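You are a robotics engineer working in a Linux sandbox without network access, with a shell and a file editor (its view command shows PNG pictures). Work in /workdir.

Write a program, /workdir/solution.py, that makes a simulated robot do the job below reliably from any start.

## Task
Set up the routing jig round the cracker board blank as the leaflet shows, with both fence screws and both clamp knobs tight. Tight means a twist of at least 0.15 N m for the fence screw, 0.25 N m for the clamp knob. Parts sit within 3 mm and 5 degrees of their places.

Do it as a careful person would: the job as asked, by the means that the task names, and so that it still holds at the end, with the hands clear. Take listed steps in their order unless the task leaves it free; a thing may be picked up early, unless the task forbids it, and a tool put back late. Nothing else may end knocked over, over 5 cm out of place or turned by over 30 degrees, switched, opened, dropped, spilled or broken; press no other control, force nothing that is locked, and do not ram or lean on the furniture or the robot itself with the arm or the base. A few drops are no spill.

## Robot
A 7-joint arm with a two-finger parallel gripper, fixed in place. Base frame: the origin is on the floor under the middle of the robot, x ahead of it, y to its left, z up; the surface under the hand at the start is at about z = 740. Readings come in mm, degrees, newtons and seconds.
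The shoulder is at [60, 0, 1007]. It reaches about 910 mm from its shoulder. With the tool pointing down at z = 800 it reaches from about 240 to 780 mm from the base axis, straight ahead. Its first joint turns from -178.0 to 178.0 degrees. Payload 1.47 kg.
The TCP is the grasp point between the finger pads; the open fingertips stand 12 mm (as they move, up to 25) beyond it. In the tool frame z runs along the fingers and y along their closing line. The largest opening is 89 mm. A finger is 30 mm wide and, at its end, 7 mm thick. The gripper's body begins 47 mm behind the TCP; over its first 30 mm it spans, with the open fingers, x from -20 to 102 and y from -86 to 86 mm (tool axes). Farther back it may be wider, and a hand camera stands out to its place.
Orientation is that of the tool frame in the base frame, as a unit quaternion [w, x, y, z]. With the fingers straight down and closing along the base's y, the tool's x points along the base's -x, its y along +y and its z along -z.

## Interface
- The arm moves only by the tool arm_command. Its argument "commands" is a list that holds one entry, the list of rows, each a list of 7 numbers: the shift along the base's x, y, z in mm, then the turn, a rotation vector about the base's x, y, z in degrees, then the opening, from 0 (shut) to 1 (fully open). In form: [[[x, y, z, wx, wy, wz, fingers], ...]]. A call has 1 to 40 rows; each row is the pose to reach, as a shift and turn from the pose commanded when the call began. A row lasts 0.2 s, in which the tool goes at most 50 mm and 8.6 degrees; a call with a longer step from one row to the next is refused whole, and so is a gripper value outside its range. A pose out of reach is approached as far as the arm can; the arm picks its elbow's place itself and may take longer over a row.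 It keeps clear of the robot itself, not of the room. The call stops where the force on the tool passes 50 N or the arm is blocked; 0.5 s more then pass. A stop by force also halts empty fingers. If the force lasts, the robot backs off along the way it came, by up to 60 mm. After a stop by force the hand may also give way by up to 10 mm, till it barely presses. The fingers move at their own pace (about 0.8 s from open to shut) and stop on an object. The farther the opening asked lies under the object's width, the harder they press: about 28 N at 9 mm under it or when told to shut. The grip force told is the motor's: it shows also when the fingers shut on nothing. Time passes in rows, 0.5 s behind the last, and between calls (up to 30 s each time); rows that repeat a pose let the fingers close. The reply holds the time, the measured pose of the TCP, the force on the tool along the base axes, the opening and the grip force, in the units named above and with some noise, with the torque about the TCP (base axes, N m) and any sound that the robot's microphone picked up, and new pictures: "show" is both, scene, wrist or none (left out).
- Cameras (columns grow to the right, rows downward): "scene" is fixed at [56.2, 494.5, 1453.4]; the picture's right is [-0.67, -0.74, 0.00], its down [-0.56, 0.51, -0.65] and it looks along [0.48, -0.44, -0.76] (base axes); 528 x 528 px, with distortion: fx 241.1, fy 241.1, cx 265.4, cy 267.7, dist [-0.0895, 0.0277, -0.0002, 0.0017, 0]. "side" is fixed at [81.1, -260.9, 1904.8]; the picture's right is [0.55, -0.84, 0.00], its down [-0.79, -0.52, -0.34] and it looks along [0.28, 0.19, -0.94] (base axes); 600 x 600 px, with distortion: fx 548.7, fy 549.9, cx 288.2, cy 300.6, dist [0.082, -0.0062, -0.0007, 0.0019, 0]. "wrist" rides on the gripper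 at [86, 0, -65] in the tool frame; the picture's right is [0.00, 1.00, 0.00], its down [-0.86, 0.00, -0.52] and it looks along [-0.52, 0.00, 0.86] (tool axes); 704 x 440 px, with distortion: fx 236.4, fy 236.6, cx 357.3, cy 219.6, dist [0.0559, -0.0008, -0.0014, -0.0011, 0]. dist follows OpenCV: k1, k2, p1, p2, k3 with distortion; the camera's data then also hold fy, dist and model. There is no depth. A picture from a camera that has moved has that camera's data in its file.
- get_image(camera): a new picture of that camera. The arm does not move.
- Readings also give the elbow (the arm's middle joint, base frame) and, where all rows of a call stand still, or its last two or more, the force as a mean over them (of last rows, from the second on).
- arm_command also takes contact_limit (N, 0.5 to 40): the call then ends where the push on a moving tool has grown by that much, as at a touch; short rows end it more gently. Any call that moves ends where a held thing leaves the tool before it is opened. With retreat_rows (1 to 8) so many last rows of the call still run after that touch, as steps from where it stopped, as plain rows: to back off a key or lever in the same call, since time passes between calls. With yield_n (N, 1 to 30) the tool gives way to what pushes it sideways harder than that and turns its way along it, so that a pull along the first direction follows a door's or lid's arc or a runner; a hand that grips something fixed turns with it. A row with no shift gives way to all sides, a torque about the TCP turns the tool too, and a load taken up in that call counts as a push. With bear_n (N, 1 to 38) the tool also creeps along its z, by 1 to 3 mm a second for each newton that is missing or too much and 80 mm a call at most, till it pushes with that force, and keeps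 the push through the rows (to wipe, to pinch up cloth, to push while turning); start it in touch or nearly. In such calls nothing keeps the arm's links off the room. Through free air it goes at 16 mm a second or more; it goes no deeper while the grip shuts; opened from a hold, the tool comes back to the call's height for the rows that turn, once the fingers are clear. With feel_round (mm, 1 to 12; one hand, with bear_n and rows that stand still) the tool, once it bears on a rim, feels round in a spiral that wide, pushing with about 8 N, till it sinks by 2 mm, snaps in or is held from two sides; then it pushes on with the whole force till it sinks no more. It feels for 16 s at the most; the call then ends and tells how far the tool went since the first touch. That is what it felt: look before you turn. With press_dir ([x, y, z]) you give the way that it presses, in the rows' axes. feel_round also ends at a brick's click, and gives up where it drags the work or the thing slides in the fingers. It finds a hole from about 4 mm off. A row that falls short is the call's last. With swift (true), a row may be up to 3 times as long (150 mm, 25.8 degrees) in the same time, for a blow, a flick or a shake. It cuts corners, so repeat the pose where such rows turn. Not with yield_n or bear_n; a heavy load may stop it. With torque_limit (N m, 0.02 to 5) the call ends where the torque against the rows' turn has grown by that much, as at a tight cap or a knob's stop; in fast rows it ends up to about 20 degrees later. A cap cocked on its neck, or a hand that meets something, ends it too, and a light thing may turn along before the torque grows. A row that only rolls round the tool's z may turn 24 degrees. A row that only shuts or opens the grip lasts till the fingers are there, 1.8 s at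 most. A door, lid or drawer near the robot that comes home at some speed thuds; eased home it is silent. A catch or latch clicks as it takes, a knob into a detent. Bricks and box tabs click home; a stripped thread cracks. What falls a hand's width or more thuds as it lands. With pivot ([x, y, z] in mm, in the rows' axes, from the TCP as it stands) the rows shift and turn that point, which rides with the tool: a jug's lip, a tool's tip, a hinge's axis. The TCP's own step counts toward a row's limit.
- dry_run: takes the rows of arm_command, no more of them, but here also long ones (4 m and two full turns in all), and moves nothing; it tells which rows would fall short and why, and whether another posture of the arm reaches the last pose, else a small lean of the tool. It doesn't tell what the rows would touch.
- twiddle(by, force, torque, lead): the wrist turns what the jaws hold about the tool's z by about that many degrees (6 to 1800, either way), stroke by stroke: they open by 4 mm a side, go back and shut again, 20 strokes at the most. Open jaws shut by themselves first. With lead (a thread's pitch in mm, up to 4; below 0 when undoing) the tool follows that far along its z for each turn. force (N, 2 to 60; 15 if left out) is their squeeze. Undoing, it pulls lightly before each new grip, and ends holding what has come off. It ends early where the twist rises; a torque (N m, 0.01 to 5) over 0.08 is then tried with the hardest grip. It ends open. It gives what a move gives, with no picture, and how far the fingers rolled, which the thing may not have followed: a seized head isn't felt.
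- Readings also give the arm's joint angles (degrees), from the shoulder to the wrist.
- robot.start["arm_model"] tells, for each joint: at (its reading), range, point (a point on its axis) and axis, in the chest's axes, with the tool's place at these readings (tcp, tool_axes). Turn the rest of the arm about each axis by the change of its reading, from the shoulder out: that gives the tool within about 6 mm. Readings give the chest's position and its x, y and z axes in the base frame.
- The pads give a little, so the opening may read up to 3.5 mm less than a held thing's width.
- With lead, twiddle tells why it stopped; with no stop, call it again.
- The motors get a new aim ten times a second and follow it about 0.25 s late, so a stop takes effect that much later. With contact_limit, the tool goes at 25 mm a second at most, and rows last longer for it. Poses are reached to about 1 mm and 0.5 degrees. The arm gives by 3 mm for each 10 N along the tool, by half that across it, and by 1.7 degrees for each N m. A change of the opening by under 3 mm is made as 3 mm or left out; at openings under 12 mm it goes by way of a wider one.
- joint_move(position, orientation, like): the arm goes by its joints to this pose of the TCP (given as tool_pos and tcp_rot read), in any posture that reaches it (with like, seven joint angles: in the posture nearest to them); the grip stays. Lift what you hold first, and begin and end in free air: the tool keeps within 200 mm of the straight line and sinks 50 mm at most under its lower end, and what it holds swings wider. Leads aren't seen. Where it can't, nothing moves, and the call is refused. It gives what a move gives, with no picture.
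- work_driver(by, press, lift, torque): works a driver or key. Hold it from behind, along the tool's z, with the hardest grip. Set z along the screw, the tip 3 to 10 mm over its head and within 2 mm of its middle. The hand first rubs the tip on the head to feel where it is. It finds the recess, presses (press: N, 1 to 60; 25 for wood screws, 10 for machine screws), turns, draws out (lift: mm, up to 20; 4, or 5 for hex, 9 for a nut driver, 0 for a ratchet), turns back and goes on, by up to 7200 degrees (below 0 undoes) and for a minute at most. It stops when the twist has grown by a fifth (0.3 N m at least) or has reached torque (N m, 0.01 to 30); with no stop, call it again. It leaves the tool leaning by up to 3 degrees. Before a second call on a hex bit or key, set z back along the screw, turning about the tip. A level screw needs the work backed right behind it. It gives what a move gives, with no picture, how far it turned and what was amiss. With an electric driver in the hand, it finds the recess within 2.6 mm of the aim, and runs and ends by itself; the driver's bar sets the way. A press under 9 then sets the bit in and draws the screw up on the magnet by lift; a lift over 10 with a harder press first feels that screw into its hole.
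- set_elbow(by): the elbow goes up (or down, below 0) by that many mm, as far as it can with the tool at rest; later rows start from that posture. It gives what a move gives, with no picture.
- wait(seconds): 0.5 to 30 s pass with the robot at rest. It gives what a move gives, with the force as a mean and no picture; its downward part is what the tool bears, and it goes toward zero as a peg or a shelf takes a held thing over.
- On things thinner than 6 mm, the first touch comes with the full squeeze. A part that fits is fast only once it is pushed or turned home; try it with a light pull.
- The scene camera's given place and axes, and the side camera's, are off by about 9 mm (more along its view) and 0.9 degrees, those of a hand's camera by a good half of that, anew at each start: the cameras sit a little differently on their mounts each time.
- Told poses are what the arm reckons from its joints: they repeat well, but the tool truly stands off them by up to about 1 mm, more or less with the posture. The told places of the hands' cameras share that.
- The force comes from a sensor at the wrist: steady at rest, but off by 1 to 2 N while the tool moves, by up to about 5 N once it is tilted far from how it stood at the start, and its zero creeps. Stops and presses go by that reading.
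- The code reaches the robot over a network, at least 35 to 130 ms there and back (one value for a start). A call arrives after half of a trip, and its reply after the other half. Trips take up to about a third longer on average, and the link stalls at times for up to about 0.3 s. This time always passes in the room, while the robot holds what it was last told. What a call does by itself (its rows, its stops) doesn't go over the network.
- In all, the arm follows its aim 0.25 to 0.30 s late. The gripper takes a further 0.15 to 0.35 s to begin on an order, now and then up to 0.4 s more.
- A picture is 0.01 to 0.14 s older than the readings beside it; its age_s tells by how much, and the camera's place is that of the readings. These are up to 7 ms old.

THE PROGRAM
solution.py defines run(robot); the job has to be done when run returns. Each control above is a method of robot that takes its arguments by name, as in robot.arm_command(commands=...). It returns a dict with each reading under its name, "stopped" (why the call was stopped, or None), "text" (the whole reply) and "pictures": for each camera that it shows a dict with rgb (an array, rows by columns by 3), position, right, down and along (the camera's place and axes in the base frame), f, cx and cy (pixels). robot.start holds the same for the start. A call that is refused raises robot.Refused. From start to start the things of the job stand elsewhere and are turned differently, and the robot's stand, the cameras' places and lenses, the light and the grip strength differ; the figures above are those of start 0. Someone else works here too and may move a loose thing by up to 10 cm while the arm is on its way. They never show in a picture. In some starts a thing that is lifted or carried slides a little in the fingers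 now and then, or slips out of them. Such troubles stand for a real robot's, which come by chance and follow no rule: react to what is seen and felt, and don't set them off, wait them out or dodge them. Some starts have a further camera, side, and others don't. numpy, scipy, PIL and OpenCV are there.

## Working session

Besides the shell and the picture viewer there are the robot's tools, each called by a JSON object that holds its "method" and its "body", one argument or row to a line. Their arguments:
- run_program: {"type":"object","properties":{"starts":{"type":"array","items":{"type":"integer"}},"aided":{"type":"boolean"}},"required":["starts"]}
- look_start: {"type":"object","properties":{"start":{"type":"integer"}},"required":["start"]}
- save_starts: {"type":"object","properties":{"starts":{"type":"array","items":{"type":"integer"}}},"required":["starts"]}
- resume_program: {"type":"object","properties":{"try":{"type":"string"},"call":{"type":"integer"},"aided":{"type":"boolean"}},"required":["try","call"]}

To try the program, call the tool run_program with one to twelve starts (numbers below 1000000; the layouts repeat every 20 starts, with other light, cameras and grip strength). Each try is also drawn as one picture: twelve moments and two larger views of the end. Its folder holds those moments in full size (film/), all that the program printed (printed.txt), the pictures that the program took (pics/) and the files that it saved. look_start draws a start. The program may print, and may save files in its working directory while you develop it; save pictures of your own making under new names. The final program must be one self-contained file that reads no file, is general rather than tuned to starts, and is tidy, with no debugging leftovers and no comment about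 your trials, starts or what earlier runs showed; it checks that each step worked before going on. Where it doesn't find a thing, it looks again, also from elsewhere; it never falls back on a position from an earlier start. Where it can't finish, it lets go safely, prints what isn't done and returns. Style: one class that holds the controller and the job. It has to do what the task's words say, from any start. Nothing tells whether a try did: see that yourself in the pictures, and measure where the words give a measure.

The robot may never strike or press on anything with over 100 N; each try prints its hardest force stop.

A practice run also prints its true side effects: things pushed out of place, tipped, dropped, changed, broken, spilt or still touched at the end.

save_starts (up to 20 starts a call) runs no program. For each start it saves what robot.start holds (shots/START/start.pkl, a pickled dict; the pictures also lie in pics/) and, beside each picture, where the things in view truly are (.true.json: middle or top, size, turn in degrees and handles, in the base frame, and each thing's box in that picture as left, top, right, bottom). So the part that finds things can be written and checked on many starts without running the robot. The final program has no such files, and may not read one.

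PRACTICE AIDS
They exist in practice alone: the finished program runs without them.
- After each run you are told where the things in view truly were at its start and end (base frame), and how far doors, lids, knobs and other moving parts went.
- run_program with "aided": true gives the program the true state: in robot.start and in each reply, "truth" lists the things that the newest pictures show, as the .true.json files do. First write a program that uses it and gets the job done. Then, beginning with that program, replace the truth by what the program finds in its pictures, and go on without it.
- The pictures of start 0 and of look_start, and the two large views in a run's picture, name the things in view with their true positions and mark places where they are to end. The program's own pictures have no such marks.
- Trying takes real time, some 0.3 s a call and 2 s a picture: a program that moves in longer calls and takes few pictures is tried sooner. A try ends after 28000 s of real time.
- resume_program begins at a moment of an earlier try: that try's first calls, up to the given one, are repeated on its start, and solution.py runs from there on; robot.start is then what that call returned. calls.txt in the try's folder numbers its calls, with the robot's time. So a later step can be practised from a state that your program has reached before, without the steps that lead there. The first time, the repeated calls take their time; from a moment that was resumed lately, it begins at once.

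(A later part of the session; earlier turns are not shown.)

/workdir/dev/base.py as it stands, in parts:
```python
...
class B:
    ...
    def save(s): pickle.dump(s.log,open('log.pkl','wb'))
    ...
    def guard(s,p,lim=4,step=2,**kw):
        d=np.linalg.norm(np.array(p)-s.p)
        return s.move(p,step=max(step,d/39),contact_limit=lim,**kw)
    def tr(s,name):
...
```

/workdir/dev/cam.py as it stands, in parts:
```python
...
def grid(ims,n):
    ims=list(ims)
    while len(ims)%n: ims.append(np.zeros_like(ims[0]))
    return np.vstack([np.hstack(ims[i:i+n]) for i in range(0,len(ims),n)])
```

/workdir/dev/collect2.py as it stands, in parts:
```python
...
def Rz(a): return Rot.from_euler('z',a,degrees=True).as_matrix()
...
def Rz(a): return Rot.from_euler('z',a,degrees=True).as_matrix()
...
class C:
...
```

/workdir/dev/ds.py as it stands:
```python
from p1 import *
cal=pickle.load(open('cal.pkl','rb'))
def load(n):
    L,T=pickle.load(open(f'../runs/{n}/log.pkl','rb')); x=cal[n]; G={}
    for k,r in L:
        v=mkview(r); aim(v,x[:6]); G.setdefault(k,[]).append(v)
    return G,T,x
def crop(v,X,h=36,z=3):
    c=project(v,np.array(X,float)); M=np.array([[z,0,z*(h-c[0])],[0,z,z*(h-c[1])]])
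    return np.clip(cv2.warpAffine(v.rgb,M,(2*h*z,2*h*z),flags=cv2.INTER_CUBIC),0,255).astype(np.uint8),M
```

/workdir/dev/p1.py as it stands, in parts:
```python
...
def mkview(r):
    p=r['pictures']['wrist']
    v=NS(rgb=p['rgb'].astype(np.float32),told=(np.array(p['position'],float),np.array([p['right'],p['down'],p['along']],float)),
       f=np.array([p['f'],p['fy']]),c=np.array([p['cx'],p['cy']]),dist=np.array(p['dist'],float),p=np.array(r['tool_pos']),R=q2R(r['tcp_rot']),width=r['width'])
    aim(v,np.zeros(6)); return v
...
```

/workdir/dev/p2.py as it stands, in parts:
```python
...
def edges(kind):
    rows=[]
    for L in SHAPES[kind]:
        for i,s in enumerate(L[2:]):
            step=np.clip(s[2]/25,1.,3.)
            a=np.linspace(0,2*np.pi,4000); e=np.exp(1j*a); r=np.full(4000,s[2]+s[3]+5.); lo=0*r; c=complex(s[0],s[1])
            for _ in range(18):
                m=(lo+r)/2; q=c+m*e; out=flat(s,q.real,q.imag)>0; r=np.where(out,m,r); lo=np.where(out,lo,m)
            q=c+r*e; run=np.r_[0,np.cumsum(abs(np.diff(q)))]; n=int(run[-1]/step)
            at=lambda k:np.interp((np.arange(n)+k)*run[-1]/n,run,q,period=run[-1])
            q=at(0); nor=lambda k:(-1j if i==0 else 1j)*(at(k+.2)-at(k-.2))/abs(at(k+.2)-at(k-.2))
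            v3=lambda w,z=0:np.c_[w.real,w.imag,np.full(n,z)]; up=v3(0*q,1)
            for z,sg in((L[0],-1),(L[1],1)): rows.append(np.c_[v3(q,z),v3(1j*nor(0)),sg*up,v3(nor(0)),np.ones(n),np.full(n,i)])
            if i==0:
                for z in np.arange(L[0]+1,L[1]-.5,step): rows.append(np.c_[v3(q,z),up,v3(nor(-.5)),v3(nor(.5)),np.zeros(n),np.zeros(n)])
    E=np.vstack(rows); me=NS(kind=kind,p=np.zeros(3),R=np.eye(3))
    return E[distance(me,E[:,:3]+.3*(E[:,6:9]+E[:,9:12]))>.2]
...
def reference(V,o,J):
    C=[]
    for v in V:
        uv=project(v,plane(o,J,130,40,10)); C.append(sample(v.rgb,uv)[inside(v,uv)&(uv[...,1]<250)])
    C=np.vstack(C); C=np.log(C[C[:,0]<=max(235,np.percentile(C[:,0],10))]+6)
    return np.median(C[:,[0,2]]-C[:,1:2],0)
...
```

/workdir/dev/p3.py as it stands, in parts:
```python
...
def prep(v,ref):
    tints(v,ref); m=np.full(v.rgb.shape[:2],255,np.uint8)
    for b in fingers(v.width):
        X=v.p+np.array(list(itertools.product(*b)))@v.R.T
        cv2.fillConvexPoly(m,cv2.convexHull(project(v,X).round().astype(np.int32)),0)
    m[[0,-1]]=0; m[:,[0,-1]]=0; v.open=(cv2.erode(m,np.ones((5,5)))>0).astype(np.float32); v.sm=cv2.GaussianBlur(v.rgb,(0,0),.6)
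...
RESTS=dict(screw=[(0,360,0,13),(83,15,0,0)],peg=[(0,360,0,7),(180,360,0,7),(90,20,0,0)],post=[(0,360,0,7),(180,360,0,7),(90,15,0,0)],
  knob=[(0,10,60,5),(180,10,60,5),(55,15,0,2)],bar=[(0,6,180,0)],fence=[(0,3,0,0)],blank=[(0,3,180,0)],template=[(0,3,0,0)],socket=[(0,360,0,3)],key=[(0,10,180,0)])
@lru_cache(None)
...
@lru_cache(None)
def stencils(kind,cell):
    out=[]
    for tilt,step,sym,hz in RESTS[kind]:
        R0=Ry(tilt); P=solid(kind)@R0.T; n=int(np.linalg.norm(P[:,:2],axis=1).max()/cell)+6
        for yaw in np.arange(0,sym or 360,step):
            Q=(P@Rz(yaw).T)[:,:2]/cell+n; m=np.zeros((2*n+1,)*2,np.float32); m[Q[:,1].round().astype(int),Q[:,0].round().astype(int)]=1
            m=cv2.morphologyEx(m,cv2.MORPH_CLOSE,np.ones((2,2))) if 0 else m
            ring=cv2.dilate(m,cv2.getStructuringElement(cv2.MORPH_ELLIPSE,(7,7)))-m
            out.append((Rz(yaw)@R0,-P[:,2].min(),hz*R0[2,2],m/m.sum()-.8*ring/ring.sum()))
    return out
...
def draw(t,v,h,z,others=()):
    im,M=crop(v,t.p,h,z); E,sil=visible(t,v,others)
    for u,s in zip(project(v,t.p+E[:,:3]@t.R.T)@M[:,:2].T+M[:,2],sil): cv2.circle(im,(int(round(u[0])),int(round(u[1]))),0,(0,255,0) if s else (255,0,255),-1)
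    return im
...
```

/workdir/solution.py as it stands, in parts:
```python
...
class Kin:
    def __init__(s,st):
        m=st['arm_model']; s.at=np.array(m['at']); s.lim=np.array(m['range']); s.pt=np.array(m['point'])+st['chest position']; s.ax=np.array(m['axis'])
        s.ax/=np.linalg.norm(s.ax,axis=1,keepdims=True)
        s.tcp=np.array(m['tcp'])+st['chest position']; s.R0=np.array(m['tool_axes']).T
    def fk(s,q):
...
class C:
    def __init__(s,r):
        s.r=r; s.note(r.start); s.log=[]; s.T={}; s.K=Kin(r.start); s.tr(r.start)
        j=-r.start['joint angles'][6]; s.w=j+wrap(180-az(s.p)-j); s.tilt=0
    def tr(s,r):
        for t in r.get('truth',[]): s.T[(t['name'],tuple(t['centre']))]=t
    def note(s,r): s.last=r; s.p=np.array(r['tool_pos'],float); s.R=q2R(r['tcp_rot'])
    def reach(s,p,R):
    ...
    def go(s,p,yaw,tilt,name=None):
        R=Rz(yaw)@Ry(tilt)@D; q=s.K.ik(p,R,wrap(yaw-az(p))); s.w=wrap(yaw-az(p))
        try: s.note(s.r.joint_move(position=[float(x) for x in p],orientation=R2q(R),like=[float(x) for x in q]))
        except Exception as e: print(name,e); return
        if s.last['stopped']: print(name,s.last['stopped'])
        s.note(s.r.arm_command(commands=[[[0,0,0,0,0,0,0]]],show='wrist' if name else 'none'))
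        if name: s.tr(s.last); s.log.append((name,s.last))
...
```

View /workdir/pics/a.png

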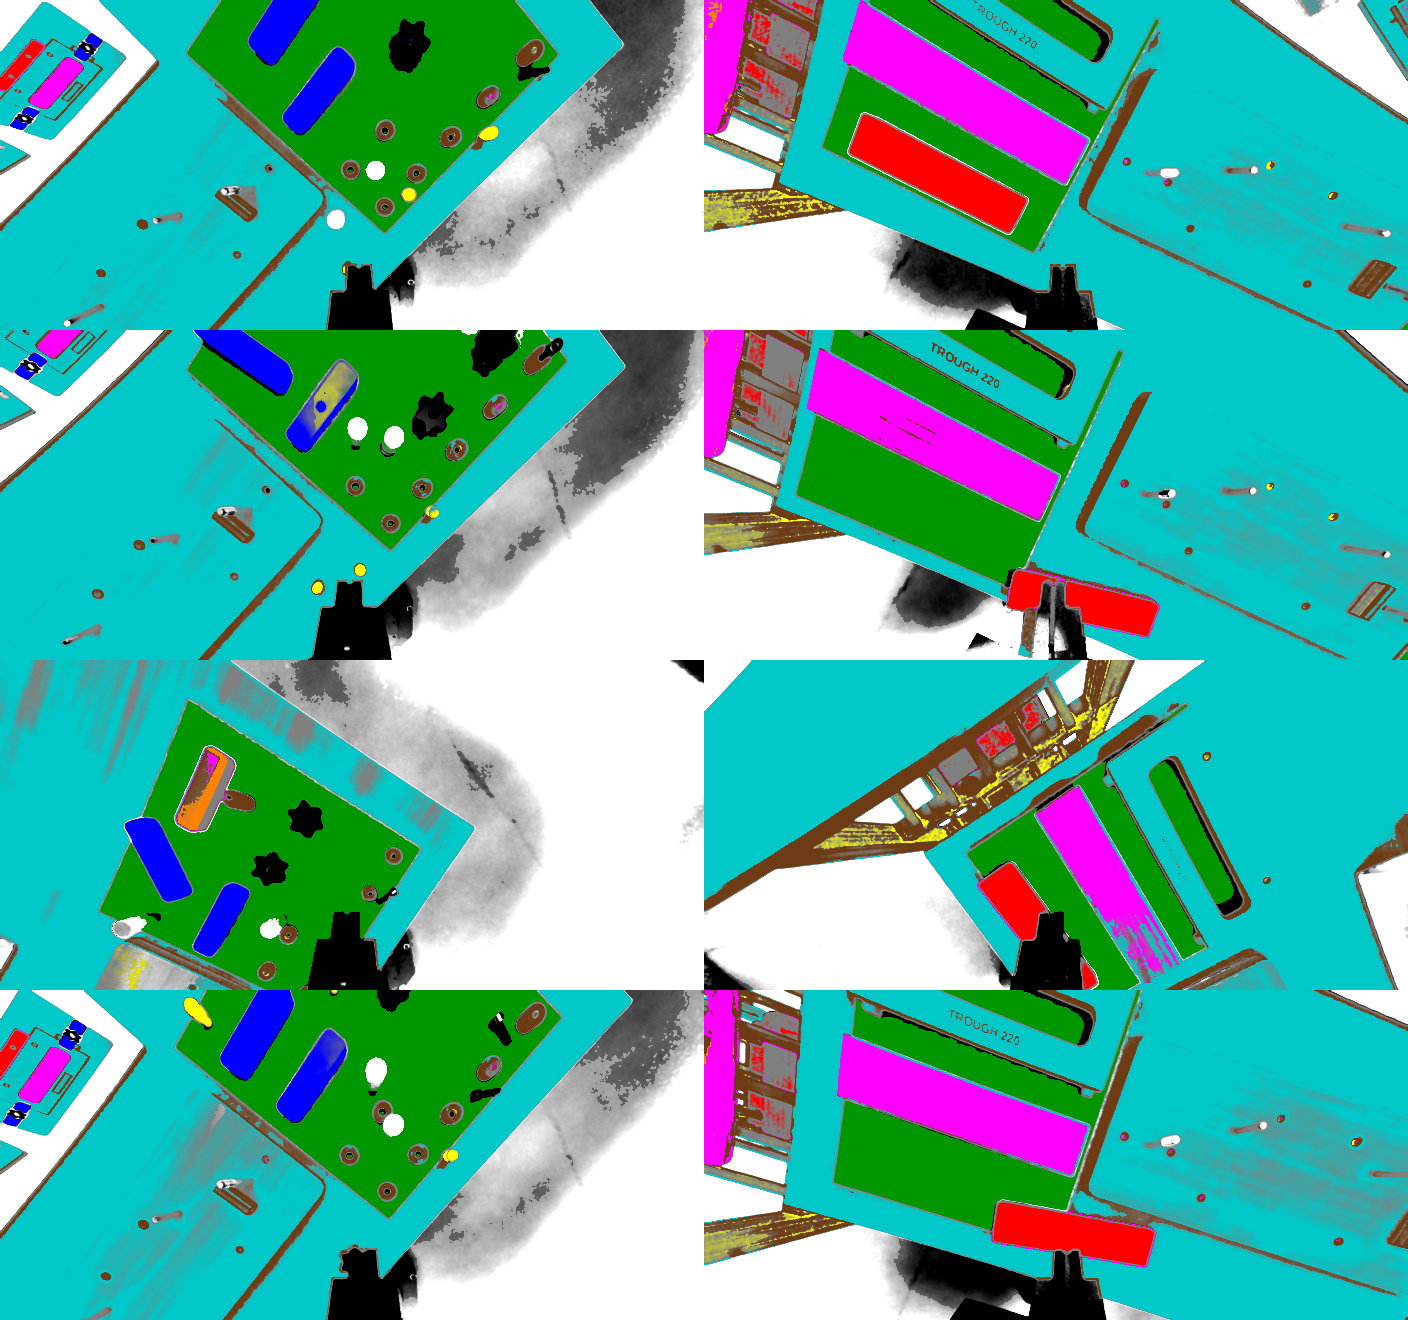

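```bash
cd /workdir/dev; sed -i 's/q=c+r\*e; run=np.r_\[0,np.cumsum(abs(np.diff(q)))\]/ln=c+r*e; run=np.r_[0,np.cumsum(abs(np.diff(ln)))]/; s/run,q,period/run,ln,period/' p2.py; python p3.py "screw peg post knob" 0 3
```

```text
2 screw prop 0.64 err [ -0.6   0.1 -14.6] tilt 94 110 yaw  edge 0.75 fill 0.85 [] 0.1 0.0
2 screw prop 0.69 err [  1.7   3.3 -10.8] tilt 80 83 yaw  edge 0.72 fill 0.79 [0.18 0.17] 0.1 0.0
2 peg prop 0.48 err [  3.   -6.5 -24.7] tilt 4 0 yaw  edge 0.89 fill 0.50 [] 0.1 0.0
2 knob prop 0.73 err [ 0.1  0.7 -5.6] tilt 58 55 yaw  edge 0.59 fill 0.95 [] 0.1 0.1
2 knob prop 0.66 err [-1.6  2.8 10.5] tilt 52 0 yaw  edge 0.55 fill 0.76 [] 0.1 0.0
2 post prop 0.74 err [ 3.2  5.6 -3.1] tilt 13 0 yaw  edge 0.89 fill 0.85 [0.3] 0.1 0.1
013_start2 close stop peg[806.0, 105.0, 763.0] none
2 peg prop 0.47 err [  5.   -4.7 -24.3] tilt 2 0 yaw  edge 0.76 fill 0.50 [] 0.1 0.0
2 post prop 0.65 err [0.3 1.4 0.7] tilt 0 0 yaw  edge 0.87 fill 0.85 [0.23 0.38] 0.1 0.0
8 screw prop 0.72 err [-1.1  0.2 -6.3] tilt 83 82 yaw  edge 0.74 fill 0.85 [0.58] 0.1 0.0
8 peg prop 0.89 err [ 3.8  3.6 -2.7] tilt 169 0 yaw  edge 0.65 fill 0.97 [] 0.1 0.0
8 peg prop 0.9 err [-4.   5.2 -7.4] tilt 25 0 yaw  edge 0.64 fill 0.74 [] 0.1 0.0
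8 knob prop 0.8 err [0.3 0.8 4. ] tilt 1 0 yaw  edge 0.93 fill 0.92 [] 0.1 0.0
8 knob prop 0.82 err [0.7 0.5 5.1] tilt 1 0 yaw  edge 0.89 fill 0.94 [] 0.1 0.0
8 post prop 0.85 err [ 3.8  3.3 -0.5] tilt 11 0 yaw  edge 0.84 fill 0.99 [0.34] 0.1 0.0
8 screw prop 0.74 err [ -0.5   2.  -13.2] tilt 82 83 yaw  edge 0.78 fill 0.87 [] 0.1 0.0
8 peg prop 0.89 err [ 3.2  0.5 -5.1] tilt 5 0 yaw  edge 0.84 fill 0.94 [] 0.1 0.0
8 post prop 0.91 err [-0.3  0.3  0.7] tilt 1 0 yaw  edge 0.80 fill 0.99 [] 0.1 0.0
23 screw prop 0.72 err [  0.    1.6 -12.3] tilt 81 83 yaw  edge 0.75 fill 0.86 [0.45 0.31] 0.1 0.0
23 screw prop 0.72 err [17.1 39.4  4.6] tilt 1 83 yaw  edge 0.64 fill 0.94 [0.61 0.31] 0.1 0.0
23 peg prop 0.66 err [-0.5  1.5 -2.1] tilt 173 0 yaw  edge 0.54 fill 0.74 [] 0.1 0.0
23 knob prop 0.75 err [-3.4 -1.2  6.9] tilt 58 0 yaw  edge 0.56 fill 0.87 [] 0.1 0.0
23 knob prop 0.79 err [-1.   1.7  3. ] tilt 3 0 yaw  edge 0.88 fill 0.89 [] 0.1 0.0
23 post prop 0.82 err [-0.4  0.5 -0.5] tilt 90 90 yaw  edge 0.84 fill 0.98 [] 0.1 0.0
23 peg prop 0.37 err [ -0.6   1.5 -13.7] tilt 175 0 yaw  edge 0.47 fill 0.41 [] 0.1 0.0
23 post prop 0.9 err [-1.7 -0.1  0.4] tilt 3 0 yaw  edge 0.91 fill 0.99 [0.35] 0.1 0.0
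23 peg prop 0.85 err [-0.2  0.8  6. ] tilt 175 0 yaw  edge 0.61 fill 0.94 [] 0.1 0.0
31 screw prop 0.68 err [-0.4 -0.4 -8.5] tilt 82 83 yaw  edge 0.77 fill 0.81 [0.4] 0.1 0.0
31 peg prop 0.76 err [-0.2  0.1 -5.2] tilt 172 0 yaw  edge 0.53 fill 0.83 [] 0.1 0.0
31 knob prop 0.74 err [0.2 0.7 3. ] tilt 2 0 yaw  edge 0.93 fill 0.88 [] 0.1 0.0
31 peg prop 0.89 err [ -0.6  -0.1 -19.1] tilt 3 0 yaw  edge 0.76 fill 0.96 [] 0.1 0.0
31 knob prop 0.74 err [-0.8  4.   8.9] tilt 58 0 yaw  edge 0.57 fill 0.85 [] 0.1 0.0
016_start31 close heel post[389.0, -354.0, 772.0] none
31 screw prop 0.75 err [-0.9  0.8 -9.3] tilt 82 83 yaw  edge 0.82 fill 0.86 [] 0.1 0.0
31 peg prop 0.74 err [-2.7 -6.3  7.1] tilt 175 90 yaw  edge 0.69 fill 0.90 [] 0.1 0.0
31 post prop 0.32 err [-1.2  0.9  1.4] tilt 4 0 yaw  edge 0.85 fill 0.34 [] 0.1 0.0
27 peg prop 0.75 err [  1.4   0.2 -12.3] tilt 174 0 yaw  edge 0.57 fill 0.82 [] 0.1 0.0
27 screw prop 0.76 err [ -9.8  32.1 -11.3] tilt 80 83 yaw  edge 0.84 fill 0.82 [0.64 0.55] 0.1 0.0
27 screw prop 0.74 err [ 0.6  0.3 -8.1] tilt 83 83 yaw  edge 0.84 fill 0.85 [0.77 0.51] 0.1 0.0
27 knob prop 0.78 err [ 3.9  0.5 14.1] tilt 55 0 yaw  edge 0.52 fill 0.92 [] 0.1 0.0
27 knob prop 0.67 err [1.4 0.5 3.6] tilt 3 0 yaw  edge 0.88 fill 0.80 [] 0.1 0.0
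27 post prop 0.8 err [ 0.5  0.8 -1.1] tilt 3 0 yaw  edge 0.97 fill 0.86 [0.68] 0.1 0.0
27 peg prop 0.48 err [  1.3   0.2 -12.4] tilt 173 0 yaw  edge 0.56 fill 0.51 [] 0.1 0.0
27 post prop 0.66 err [ 0.4 -0.6 -0.8] tilt 1 0 yaw  edge 0.94 fill 0.71 [] 0.1 0.0
27 peg prop 0.9 err [ 1.2 -1.3  3.4] tilt 175 0 yaw  edge 0.50 fill 0.95 [] 0.1 0.0
```

```bash
cd /workdir/dev; cat > t6.py <<'E'
from p3 import *
out=pickle.load(open('fit.pkl','rb')); ims=[]; C={}
for i in map(int,sys.argv[1:]):
    n,k,t=out[i]
    if n not in C: C={n:load(n)}
    G,T,x=C[n]; ref=reference(G['cal'],x[6:9],Rz(x[9]))
    for v in G[k]: prep(v,ref); ims.append(draw(t,v,36,3)); print((v.eye-t.p).round(),end=' ')
    print(k)
save('../pics/a.png',grid(ims,6))
E
python t6.py 17 19 20 21 26 28 36 41
```

```text
[  2.  -8. 242.] [  6.   0. 242.] [  4.   4. 242.] close fence screw[758.0, -125.0, 754.0]
[ -4.  -7. 232.] [  7.  -3. 231.] [ -3.   6. 232.] close stop peg[612.0, -62.0, 763.0]
[  7.   7. 223.] [ 10.   4. 223.] [  6.  -5. 223.] close clamp knob[788.0, -81.0, 762.0]
[  1.  -9. 227.] [  8.  -2. 226.] [  1.   5. 226.] close clamp knob[707.0, -26.0, 762.0]
[ -3.   6. 231.] [ -1.  -5. 230.] [  6.   1. 231.] close fence screw[277.0, -457.0, 754.0]
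[ -5.   1. 219.] [ -1.  -6. 220.] [  6.  -1. 219.] close clamp knob[419.0, -492.0, 762.0]
[ -1.   3. 240.] [ -5.  -1. 240.] [  0.  -4. 240.] close fence screw[452.0, -548.0, 754.0]
[  3.  -2. 207.] [ -4.  -1. 207.] [  0.   4. 207.] close heel post[465.0, -408.0, 772.0]
```

View /workdir/pics/a.png

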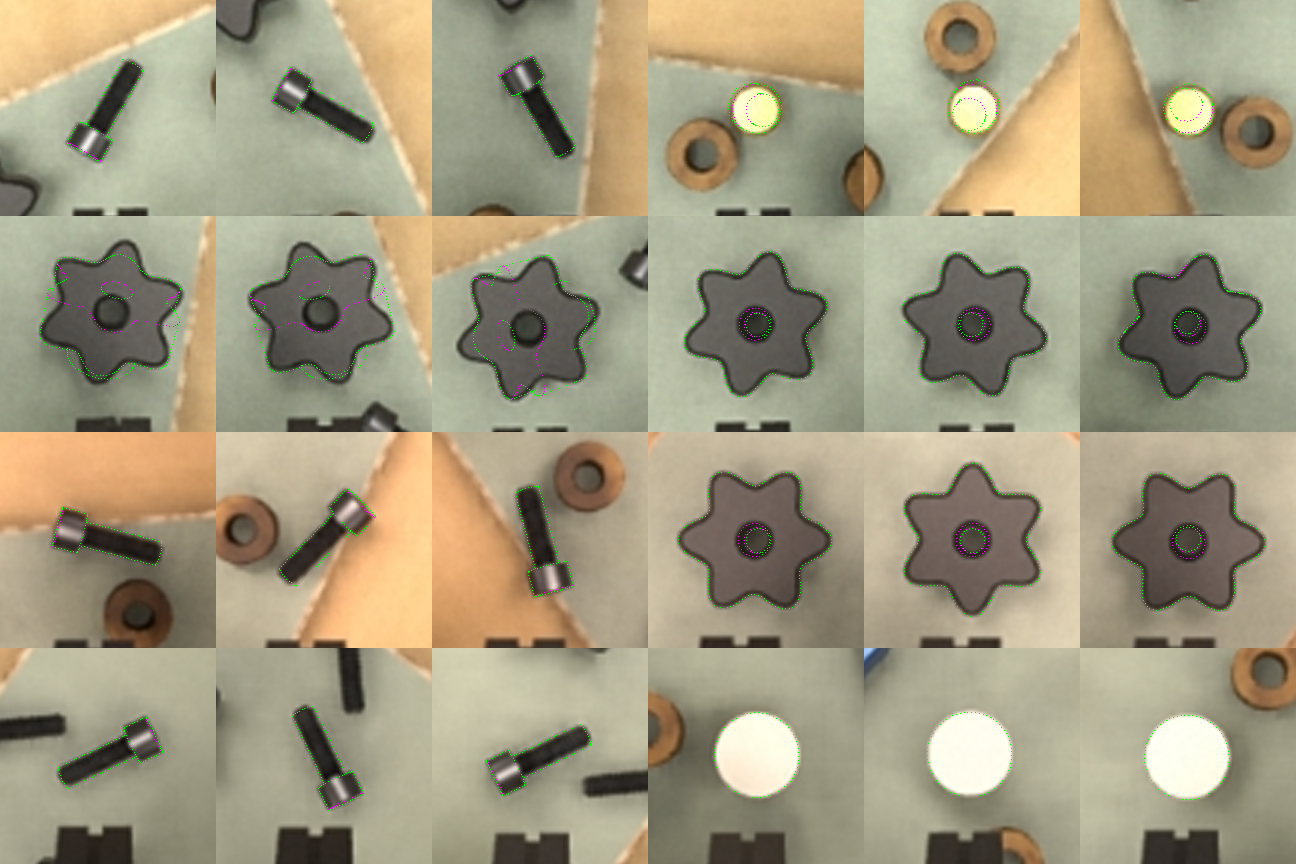

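```bash
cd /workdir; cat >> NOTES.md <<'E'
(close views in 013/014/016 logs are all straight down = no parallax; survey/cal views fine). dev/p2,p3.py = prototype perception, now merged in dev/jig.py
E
cat > dev/jig.py <<'E'
"""Set up the routing jig round the cracker board blank, in the order of the leaflet.

The hand camera finds the jig's base by its holes and is calibrated on them. Each part is
proposed by its colour, measured by fitting the edges of its model in several views, taken
with a planned grip, felt into its seat and checked there by eye. Lengths are in mm and
angles in degrees. The jig's frame has its origin in the middle of the base's top, x along
the base and y away from the robot.
"""
import itertools
import re
from types import SimpleNamespace as Record

import cv2
import numpy as np
from scipy import ndimage
from scipy.optimize import least_squares
from scipy.spatial.transform import Rotation


def disc(radius, x=0, y=0, lobes=0):
    """An outline as (x, y, half length, half width, corner radius, height of six lobes)."""
    return x, y, radius, radius, radius, lobes


def slab(length, width, corner=0, x=0, y=0):
    return x, y, length / 2, width / 2, corner, 0


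def turn(axis, angle):
    return Rotation.from_euler(axis, angle, degrees=True).as_matrix()


def rotvec(matrix):
    return Rotation.from_matrix(matrix).as_rotvec(degrees=True)


def wrap(angle, period=360):
    return (angle + period / 2) % period - period / 2


def bearing(vector):
    return np.degrees(np.arctan2(vector[1], vector[0]))


def slope(vector):
    """The angle of a unit vector from the vertical."""
    return np.degrees(np.arccos(np.clip(vector[2], -1, 1)))


def ramp(value, zero, one):
    return np.clip((value - zero) / (one - zero), 0, 1)


def sample(image, pixels, mode=cv2.INTER_LINEAR):
    return cv2.remap(image, pixels.astype(np.float32), None, mode, borderMode=cv2.BORDER_REPLICATE)


UP = np.array([0.0, 0.0, 1.0])
DOWNWARD = np.diag([1.0, -1.0, -1.0])
FULL_OPENING = 89.0
THREAD_PITCH = 1.25

# A shape is a stack of layers: (bottom, top, outline, holes...).
SHAPES = {
    "fence": [(-10, 10, slab(210, 52, 2), disc(4.5, -85, -12), disc(4.5, 85, -12),
               disc(4.5, -45, 13.5), disc(4.5, 45, 13.5))],
    "blank": [(-10, 10, slab(280, 64, 1))],
    "template": [(-6, 6, slab(280, 113, 5), slab(220, 44, 14, 0, -5.5),
                  disc(4.5, -85, 41), disc(4.5, 85, 41))],
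    "bar": [(-8, 8, slab(104, 28, 5), disc(5))],
    "knob": [(-3, 13, disc(19.3, lobes=3.3), disc(4.8)), (-13, -3, disc(11), disc(4))],
    "post": [(-9.5, 22.5, disc(11)), (-22.5, -9.5, disc(5))],
    "peg": [(-1, 14, disc(8)), (-14, -1, disc(5))],
    "screw": [(9, 17, disc(6.5)), (-17, 9, disc(4))],
    "socket": [(-6.5, 6.5, disc(11.5), disc(5))],
    "key": [(-9, 9, slab(76, 20, 4))],
    "key holder": [(-50, -9, disc(4)), (-87, -46, disc(12))],
    "leaflet foot": [(0, 2, slab(420, 24))],
    "leaflet": [(0, 305, slab(440, 160, 0, 0, 75))],
    "base": [(-20, 0, slab(464, 190, 10))],
    "fittings": [(0, 66, disc(4, -176, -15)), (0, 66, disc(4, 176, -15)), (0, 35, disc(4, -85, 31.5)),
                 (0, 35, disc(4, 85, 31.5)), (0, 20, slab(18, 50, 0, 149.5, -15))],
    "table": [(-60, -20, slab(3000, 3000))],
    "beside the table": [(-60, 170, slab(400, 2000, 0, -835, 0))],
}
BASE_HOLES = np.array([(-210, -15, 0), (210, -15, 0), (-148.5, -15, 0), (-90, -55.5, 0),
                       (90, -55.5, 0), (-45, 57, 0), (45, 57, 0)], float)
BASE_HOLE_RADII = (5.4, 5.4, 5.4, 5.4, 5.4, 7.0, 7.0)

# What is looked for: its colour, how many there are, the turn after which it looks the same
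# (0 if it is round), the tilts at which it can rest, and the step of the search in yaw.
LOOKS = {
    "fence": Record(tint="red", count=1, period=360, rests=(0,), step=3),
    "blank": Record(tint="beech", count=1, period=180, rests=(0,), step=3),
    "template": Record(tint="ply", count=1, period=360, rests=(0,), step=3),
    "key": Record(tint="orange", count=1, period=180, rests=(0,), step=10),
    "bar": Record(tint="blue", count=2, period=180, rests=(0,), step=6),
    "knob": Record(tint="dark", count=2, period=60, rests=(0, 55, 180), step=12),
    "post": Record(tint="white", count=2, period=0, rests=(0, 90, 180), step=15),
    "peg": Record(tint="brass", count=3, period=0, rests=(0, 90, 180), step=20),
    "screw": Record(tint="dark", count=2, period=0, rests=(0, 83), step=15),
    "socket": Record(tint="brown", count=7, period=0, rests=(0,), step=360),
    "leaflet foot": Record(tint="paper", count=1, period=180, rests=(0,), step=3),
}
SCANNED = [kind for kind in LOOKS if kind != "leaflet foot"]
SURE = 0.45

# How a part is handled: the places where it is gripped as (y, width), how far it travels from
# first meeting its seat to resting there, and how much of that it may fall when it is let go.
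HANDLING = {
    "fence": Record(grips=[(0, 52)], travel=35, fall=0),
    "screw": Record(grips=[(0, 13)], travel=21, fall=11),
    "peg": Record(grips=[(0, 16)], travel=13, fall=6),
    "blank": Record(grips=[(0, 64)], travel=20, fall=12),
    "template": Record(grips=[(36.5, 40)], travel=15, fall=6),
    "post": Record(grips=[(0, 22)], travel=13, fall=6),
    "bar": Record(grips=[(0, 28)], travel=34, fall=0),
    "knob": Record(grips=[(0, 39)], travel=11, fall=0),
}
# Threaded parts: how far they sink while they are turned home, and the twist to end on in N m.
THREADS = {"screw": Record(sink=5, torque=0.25), "knob": Record(sink=7, torque=0.4)}

# The leaflet's steps: the part and where its middle ends, in the jig's frame.
STEPS = [
    ("fence", (0, 43.5, 10)), ("screw", (45, 57, 11)), ("screw", (-45, 57, 11)),
    ("peg", (-148.5, -15, 1)), ("peg", (-90, -55.5, 1)), ("peg", (90, -55.5, 1)),
    ("blank", (0, -15, 10)), ("template", (0, -9.5, 26)),
    ("post", (-210, -15, 9.5)), ("post", (210, -15, 9.5)),
    ("bar", (-176, -15, 40)), ("bar", (176, -15, 40)),
    ("knob", (-176, -15, 61)), ("knob", (176, -15, 61)),
]


class JigSetter:
    """The controller of the arm and the job that it does."""

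    def __init__(self, robot):
        self.robot = robot
        self.note(robot.start)
        self.opening = min(self.width / FULL_OPENING, 1.0)
        model, chest = robot.start["arm_model"], np.array(robot.start["chest position"])
        axes = np.array(model["axis"], float)
        self.arm = Record(at=np.array(model["at"]), range=np.array(model["range"]),
                          points=np.array(model["point"]) + chest,
                          axes=axes / np.linalg.norm(axes, axis=1, keepdims=True),
                          tcp=np.array(model["tcp"]) + chest, R=np.array(model["tool_axes"]).T)
        self.shoulder = self.arm.points[1]
        self.mount = np.zeros(6)  # the hand camera's shift and turn from its told place
        self.cast = None          # the colour of the base, which other colours are judged by
        self.jig = None           # the base, whose pose is the jig's frame
        self.floors = []          # surfaces that things lie on
        self.things = []          # everything else that stands about
        self.held = None          # the part in the hand, posed in the tool's frame
        self.cache = {}

    # ------------------------------------------------------------------ shapes

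    @staticmethod
    def thing(kind, p, R, layers=None):
        return Record(kind=kind, p=np.array(p, float), R=R, layers=layers or SHAPES[kind],
                      seated=False, score=0.0)

    @staticmethod
    def outline_distance(outline, x, y):
        cx, cy, length, width, corner, lobes = outline
        u, v = abs(x - cx) - length + corner, abs(y - cy) - width + corner
        d = np.hypot(np.maximum(u, 0), np.maximum(v, 0)) + np.minimum(np.maximum(u, v), 0) - corner
        return d - lobes * np.cos(6 * np.arctan2(y, x)) if lobes else d

    def distance(self, thing, points):
        """The signed distance of points from a thing."""
        local = (points - thing.p) @ thing.R
        x, y, z = local[..., 0], local[..., 1], local[..., 2]
        nearest = np.inf
        for bottom, top, outline, *holes in thing.layers:
            side = self.outline_distance(outline, x, y)
            for hole in holes:
                side = np.maximum(side, -self.outline_distance(hole, x, y))
            face = np.maximum(bottom - z, z - top)
            outside = np.hypot(np.maximum(side, 0), np.maximum(face, 0))
            nearest = np.minimum(nearest, outside + np.minimum(np.maximum(side, face), 0))
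        return nearest

    def solid(self, kind):
        """Points that fill a part, in its own frame."""
        if ("solid", kind) not in self.cache:
            layers = SHAPES[kind]
            length, width = (layers[0][2][i] + layers[0][2][5] for i in (2, 3))
            step = np.clip(length / 30, 1, 2.5)
            spans = (-length, length), (-width, width), (layers[-1][0], layers[0][1])
            axes = [np.linspace(a, b, int((b - a) / step) + 2) for a, b in spans]
            grid = np.stack(np.meshgrid(*axes), -1).reshape(-1, 3)
            self.cache["solid", kind] = grid[self.distance(self.thing(kind, 0, np.eye(3)), grid) < 0.1]
        return self.cache["solid", kind]

    def contour(self, outline):
        """Evenly spaced points on an outline, and its outward normals at and between them."""
        rays = np.exp(1j * np.linspace(0, 2 * np.pi, 4000))
        middle = complex(*outline[:2])
        inner, outer = np.zeros(4000), np.full(4000, outline[2] + outline[3] + 5.0)
        for _ in range(18):
            radius = (inner + outer) / 2
            line = middle + radius * rays
            outside = self.outline_distance(outline, line.real, line.imag) > 0
            inner, outer = np.where(outside, inner, radius), np.where(outside, radius, outer)
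        run = np.r_[0, np.cumsum(abs(np.diff(line)))]
        count = int(run[-1] / np.clip(outline[2] / 25, 1, 3))

        def at(shift):
            return np.interp((np.arange(count) + shift) * run[-1] / count, run, line, period=run[-1])

        chords = [at(shift + 0.2) - at(shift - 0.2) for shift in (0, -0.5, 0.5)]
        return [np.c_[q.real, q.imag, np.zeros(count)] for q in [at(0)] + [-1j * c / abs(c) for c in chords]]

    def edges(self, kind):
        """A part's edge points: place, tangent, both faces' normals, is a rim, is a hole's."""
        if ("edges", kind) not in self.cache:
            rows = []
            for bottom, top, *outlines in SHAPES[kind]:
                for index, outline in enumerate(outlines):
                    points, normal, before, after = self.contour(outline)
                    one, hole = np.ones((len(points), 1)), index > 0
                    for z, face in ((bottom, -UP), (top, UP)):
                        rows.append(np.hstack([points + z * UP, np.cross(UP, normal), one * face,
                                               -normal if hole else normal, one, one * hole]))
                    for z in [] if hole else np.arange(bottom + 1, top - 0.5, np.clip(outline[2] / 25, 1, 3)):
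                        rows.append(np.hstack([points + z * UP, one * UP, before, after, 0 * one, 0 * one]))
            rows = np.vstack(rows)
            beside = rows[:, :3] + 0.3 * (rows[:, 6:9] + rows[:, 9:12])
            self.cache["edges", kind] = rows[self.distance(self.thing(kind, 0, np.eye(3)), beside) > 0.2]
        return self.cache["edges", kind]

    def underside(self, kind, R):
        """How far a part's lowest point lies under its middle."""
        return -(self.edges(kind)[:, :3] @ R[2]).min()

    @staticmethod
    def tip(width):
        """How far the fingertips stand beyond the TCP."""
        return np.sqrt(55 ** 2 - (width / 2 - 8.5) ** 2) - 30

    def finger_boxes(self, width):
        tip, half = self.tip(width), width / 2
        links = ((15, half, half + 7.5, tip - 20, tip), (15, half, half + 16, tip - 40, tip - 20),
                 (18, half, half + 33, tip - 67, tip - 40), (20, 0, half + 42, -95, -44))
        return [((-x, x), (side * y0, side * y1), (z0, z1)) for x, y0, y1, z0, z1 in links for side in (1, -1)]

    def hand(self, width):
        """Points on the hand in the tool's frame, each with the room that it should keep."""
        key = "hand", round(width)
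        if key not in self.cache:
            body = [((-22, 22), (-52, 52), (-77, -47)), ((-38, 38), (-52, 52), (-150, -77)),
                    ((20, 103), (-25, 25), (-110, -47)), ((-50, 50), (-50, 50), (-300, -150))]
            grain = [(4, 0.0)] * 2 + [(6, 1.5)] * 2 + [(9, 4.0)] * 6 + [(10, 6.0), (9, 6.0), (25, 15.0)][1:]
            grain.insert(9, (10, 6.0))
            rows = []
            for box, (step, room) in zip(self.finger_boxes(round(width)) + body, grain):
                axes = [np.linspace(a, b, int(abs(b - a) / step) + 2) for a, b in box]
                grid = np.stack(np.meshgrid(*axes), -1).reshape(-1, 3)
                skin = grid[(abs(grid[:, :, None] - np.array(box)) < 1e-6).any((1, 2))]
                rows.append(np.c_[skin, np.full(len(skin), room)])
            self.cache[key] = np.vstack(rows)
        return self.cache[key]

    def room(self, p, R, width, things, load=None):
        """The least spare room between the hand, with its load, and the things."""
        body = self.hand(width)
        if load is not None:
            points = load.p + self.solid(load.kind)[::7] @ load.R.T
            body = np.vstack([body, np.c_[points, np.zeros(len(points))]])
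        points, least = p + body[:, :3] @ R.T, 50.0
        middle = p - 60 * R[:, 2]
        for thing in things:
            if self.distance(thing, middle) < 260:
                least = min(least, (self.distance(thing, points) - body[:, 3]).min())
        return least

    def on_jig(self, x, y, z=0.0):
        return self.jig.p + self.jig.R @ (x, y, z)

    # ------------------------------------------------------------------ the arm

    def note(self, reply):
        self.reply = reply
        self.p = np.array(reply["tool_pos"], float)
        self.R = Rotation.from_quat(np.roll(reply["tcp_rot"], -1)).as_matrix()
        self.joints = np.array(reply["joint angles"], float)
        self.width = reply["width"]
        return reply

    def forward(self, joints):
        """The tool's pose and Jacobian at these joint angles."""
        turns = Rotation.from_rotvec(self.arm.axes * (joints - self.arm.at)[:, None], degrees=True)
        R, shift, axes, points = np.eye(3), np.zeros(3), [], []
        for axis, point, step in zip(self.arm.axes, self.arm.points, turns.as_matrix()):
            axes.append(R @ axis)
            points.append(R @ point + shift)
            shift, R = shift + R @ (point - step @ point), R @ step
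        p, axes = R @ self.arm.tcp + shift, np.array(axes)
        return p, R @ self.arm.R, np.vstack([np.cross(axes, p - points).T, 200 * axes.T])

    @staticmethod
    def attitude(yaw, tilt):
        """The tool pointing down with its camera toward yaw; a tilt above 0 lowers the camera."""
        return turn("z", yaw) @ turn("y", tilt) @ DOWNWARD

    def wrist_turn(self, p, R):
        """The tool's yaw, counted from the direction in which the arm reaches out."""
        return wrap(bearing(R[:, 1]) + 90 - bearing(p - self.shoulder))

    def inverse(self, p, R):
        """The joint angles for a pose with the elbow up, or None if it is out of easy reach."""
        joints = np.array([bearing(p - self.shoulder), 0, 0, 110, 0, 70, -self.wrist_turn(p, R)])
        free = [0, 1, 3, 4, 5, 6]
        for _ in range(15):
            at, axes, jacobian = self.forward(joints)
            error = np.r_[p - at, 200 * np.radians(rotvec(R @ axes.T))]
            if np.linalg.norm(error) < 0.5:
                spare = np.minimum(joints - self.arm.range[:, 0], self.arm.range[:, 1] - joints)
                return joints if (spare > (10, 10, 0, 24, 10, 10, 20)).all() and joints[5] > 8 else None
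            jacobian = jacobian[:, free]
            step = np.degrees(np.linalg.solve(jacobian.T @ jacobian + 25 * np.eye(6), jacobian.T @ error))
            joints[free] += step * min(1, 30 / abs(step).max())
        return None

    def follow(self, poses, **options):
        """Runs through poses, one to a row; tells whether the last one was reached."""
        size = 40 if "contact_limit" in options else 20
        for first in range(0, len(poses), size):
            part = poses[first:first + size]
            rows = [[float(n) for n in (*(p - self.p), *rotvec(R @ self.R.T), self.opening)] for p, R in part]
            self.note(self.robot.arm_command(commands=[rows], **options))
            if self.reply["stopped"] or np.linalg.norm(self.p - part[-1][0]) > 4:
                return False
        return True

    def line(self, start, end, step):
        """Poses along a straight line, with the wrist turning the way that its joint allows."""
        (p0, R0), (p1, R1) = start, end
        yaw0, yaw1 = (bearing(p - self.shoulder) + self.wrist_turn(p, R) for p, R in (start, end))
        if np.linalg.norm(rotvec(R1 @ R0.T)) < 20:
            yaw1 = yaw0 + wrap(yaw1 - yaw0)
        rest = turn("z", -yaw0) @ R0
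        lean = rotvec(turn("z", -yaw1) @ R1 @ rest.T)
        count = int(max(np.linalg.norm(p1 - p0) / step, np.hypot(yaw1 - yaw0, np.linalg.norm(lean)) / 7)) + 1
        return [(p0 + f * (p1 - p0), turn("z", yaw0 + f * (yaw1 - yaw0))
                 @ Rotation.from_rotvec(f * lean, degrees=True).as_matrix() @ rest)
                for f in np.arange(1, count + 1) / count]

    def glide(self, p, R=None, step=25.0, **options):
        return self.follow(self.line((self.p, self.R), (p, self.R if R is None else R), step), **options)

    def settle(self, p, R):
        """Goes to a nearby pose as exactly as the arm can."""
        for _ in range(4):
            if np.linalg.norm(self.p - p) < 0.3 and np.linalg.norm(rotvec(R @ self.R.T)) < 0.25:
                break
            self.follow(self.line((self.p, self.R), (p, R), 15) + [(p, R)])

    def feel(self, p, R, force=4.0, step=1.5):
        """Creeps to a pose, or till it touches something; tells how far short it stopped."""
        self.glide(p, R, step, contact_limit=force)
        return np.linalg.norm(self.p - p)

    def grip(self, width):
        self.opening = float(np.clip(width / FULL_OPENING, 0, 1))
        self.follow([(self.p, self.R)] * 2)

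    def fly(self, p, R):
        """Goes to a pose by the joints, round or over what is in the way; tells whether it did."""
        things = self.things + self.floors
        need = min(12.0, self.room(self.p, self.R, self.width, things, self.held) - 2,
                   self.room(p, R, self.width, things, self.held) - 2)

        def lifted(at, axes, lift):
            inward = (self.shoulder - at) * (1, 1, 0)
            return at + lift * (UP + inward * ramp(np.linalg.norm(inward), 420, 600) / 700), axes

        def free(first, last):
            shares = np.linspace(0, 1, int(abs(last - first).max() / 3) + 2)
            poses = (self.forward(first + f * (last - first))[:2] for f in shares)
            return all(self.room(*pose, self.width, things, self.held) >= need for pose in poses)

        for lifts in ((0, 0), (60, 0), (0, 60), (60, 60), (130, 130), (220, 220)):
            poses = [lifted(*pose, lift) for pose, lift in zip(((self.p, self.R), (p, R)), lifts) if lift]
            poses.append((p, R))
            postures = [self.inverse(*pose) for pose in poses]
            if any(joints is None for joints in postures):
                continue
            if not all(map(free, [self.joints] + postures, postures)):
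                continue
            try:
                for (at, axes), joints in zip(poses, postures):
                    quaternion = np.roll(Rotation.from_matrix(axes).as_quat(), 1)
                    self.note(self.robot.joint_move(position=at.tolist(), orientation=quaternion.tolist(),
                                                    like=joints.tolist()))
                    if self.reply["stopped"]:
                        return False
                return True
            except self.robot.Refused:
                continue
        return False

    def carry(self, p, R):
        """Takes the held part to a pose along straight lines, no higher than it has to."""
        things = self.things + self.floors
        start = self.p, self.R
        need = min(12.0, self.room(*start, self.width, things, self.held) - 1,
                   self.room(p, R, self.width, things, self.held) - 1)
        ends = [self.jig.R.T @ (at - self.jig.p) for at in (self.p, p)]
        for height, detour in itertools.product(np.arange(0, 200, 12) + max(self.p[2], p[2]), (False, True)):
            corners = [(np.r_[self.p[:2], height], self.R), (np.r_[p[:2], height], R), (p, R)]
            if detour:
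                corners.insert(1, (np.r_[self.on_jig(0.8 * ends[0][0], -30)[:2], height], self.R))
            poses = sum((self.line(a, b, 30) for a, b in zip([start] + corners, corners)), [])
            if all(self.room(*pose, self.width, things, self.held) >= need for pose in poses) and all(
                    np.linalg.norm(at - 247 * axes[:, 2] - self.shoulder) < 722 for at, axes in poses):
                if self.follow(poses):
                    return True
                break
        return self.holding() and self.fly(p, R)

    def holding(self):
        return self.held is not None and self.width > self.held.width - 6

    # ------------------------------------------------------------------ pictures

    def snap(self):
        """A picture from the hand camera with what is needed to measure in it."""
        reply = self.note(self.robot.arm_command(commands=[[[0, 0, 0, 0, 0, 0, self.opening]]], show="wrist"))
        picture = reply["pictures"]["wrist"]
        view = Record(rgb=np.asarray(picture["rgb"], np.float32), p=self.p, R=self.R, width=self.width,
                      told_eye=np.array(picture["position"], float),
                      told_axes=np.array([picture[axis] for axis in ("right", "down", "along")], float),
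                      f=np.array([picture["f"], picture["fy"]]), centre=np.array([picture["cx"], picture["cy"]]),
                      dist=np.array(picture["dist"], float))
        self.aim(view)
        if self.cast is not None:
            self.prepare(view)
        return view

    def aim(self, view):
        view.eye = view.told_eye + self.mount[:3] @ view.told_axes
        view.axes = Rotation.from_rotvec(self.mount[3:], degrees=True).as_matrix() @ view.told_axes

    @staticmethod
    def project(view, points):
        local = (points - view.eye) @ view.axes.T
        flat = np.clip(local[..., :2] / np.maximum(local[..., 2:], 1e-3), -2.2, 2.2)
        x, y = flat[..., 0], flat[..., 1]
        k1, k2, p1, p2, k3 = view.dist
        r2 = x * x + y * y
        gain = 1 + r2 * (k1 + r2 * (k2 + r2 * k3))
        return np.stack([x * gain + 2 * p1 * x * y + p2 * (r2 + 2 * x * x),
                         y * gain + 2 * p2 * x * y + p1 * (r2 + 2 * y * y)], -1) * view.f + view.centre

    @staticmethod
    def in_picture(view, pixels):
        return ((pixels > 4) & (pixels < np.array(view.rgb.shape[1::-1]) - 5)).all(-1)

    @staticmethod
    def plane(middle, R, half_length, half_width, cell):
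        x, y = np.meshgrid(np.arange(-half_length, half_length + 1e-6, cell),
                           np.arange(-half_width, half_width + 1e-6, cell))
        return middle + np.stack([x, y, 0 * x], -1) @ R.T

    def prepare(self, view):
        """Adds the colour maps to a view, and the mask of what the fingers leave open."""
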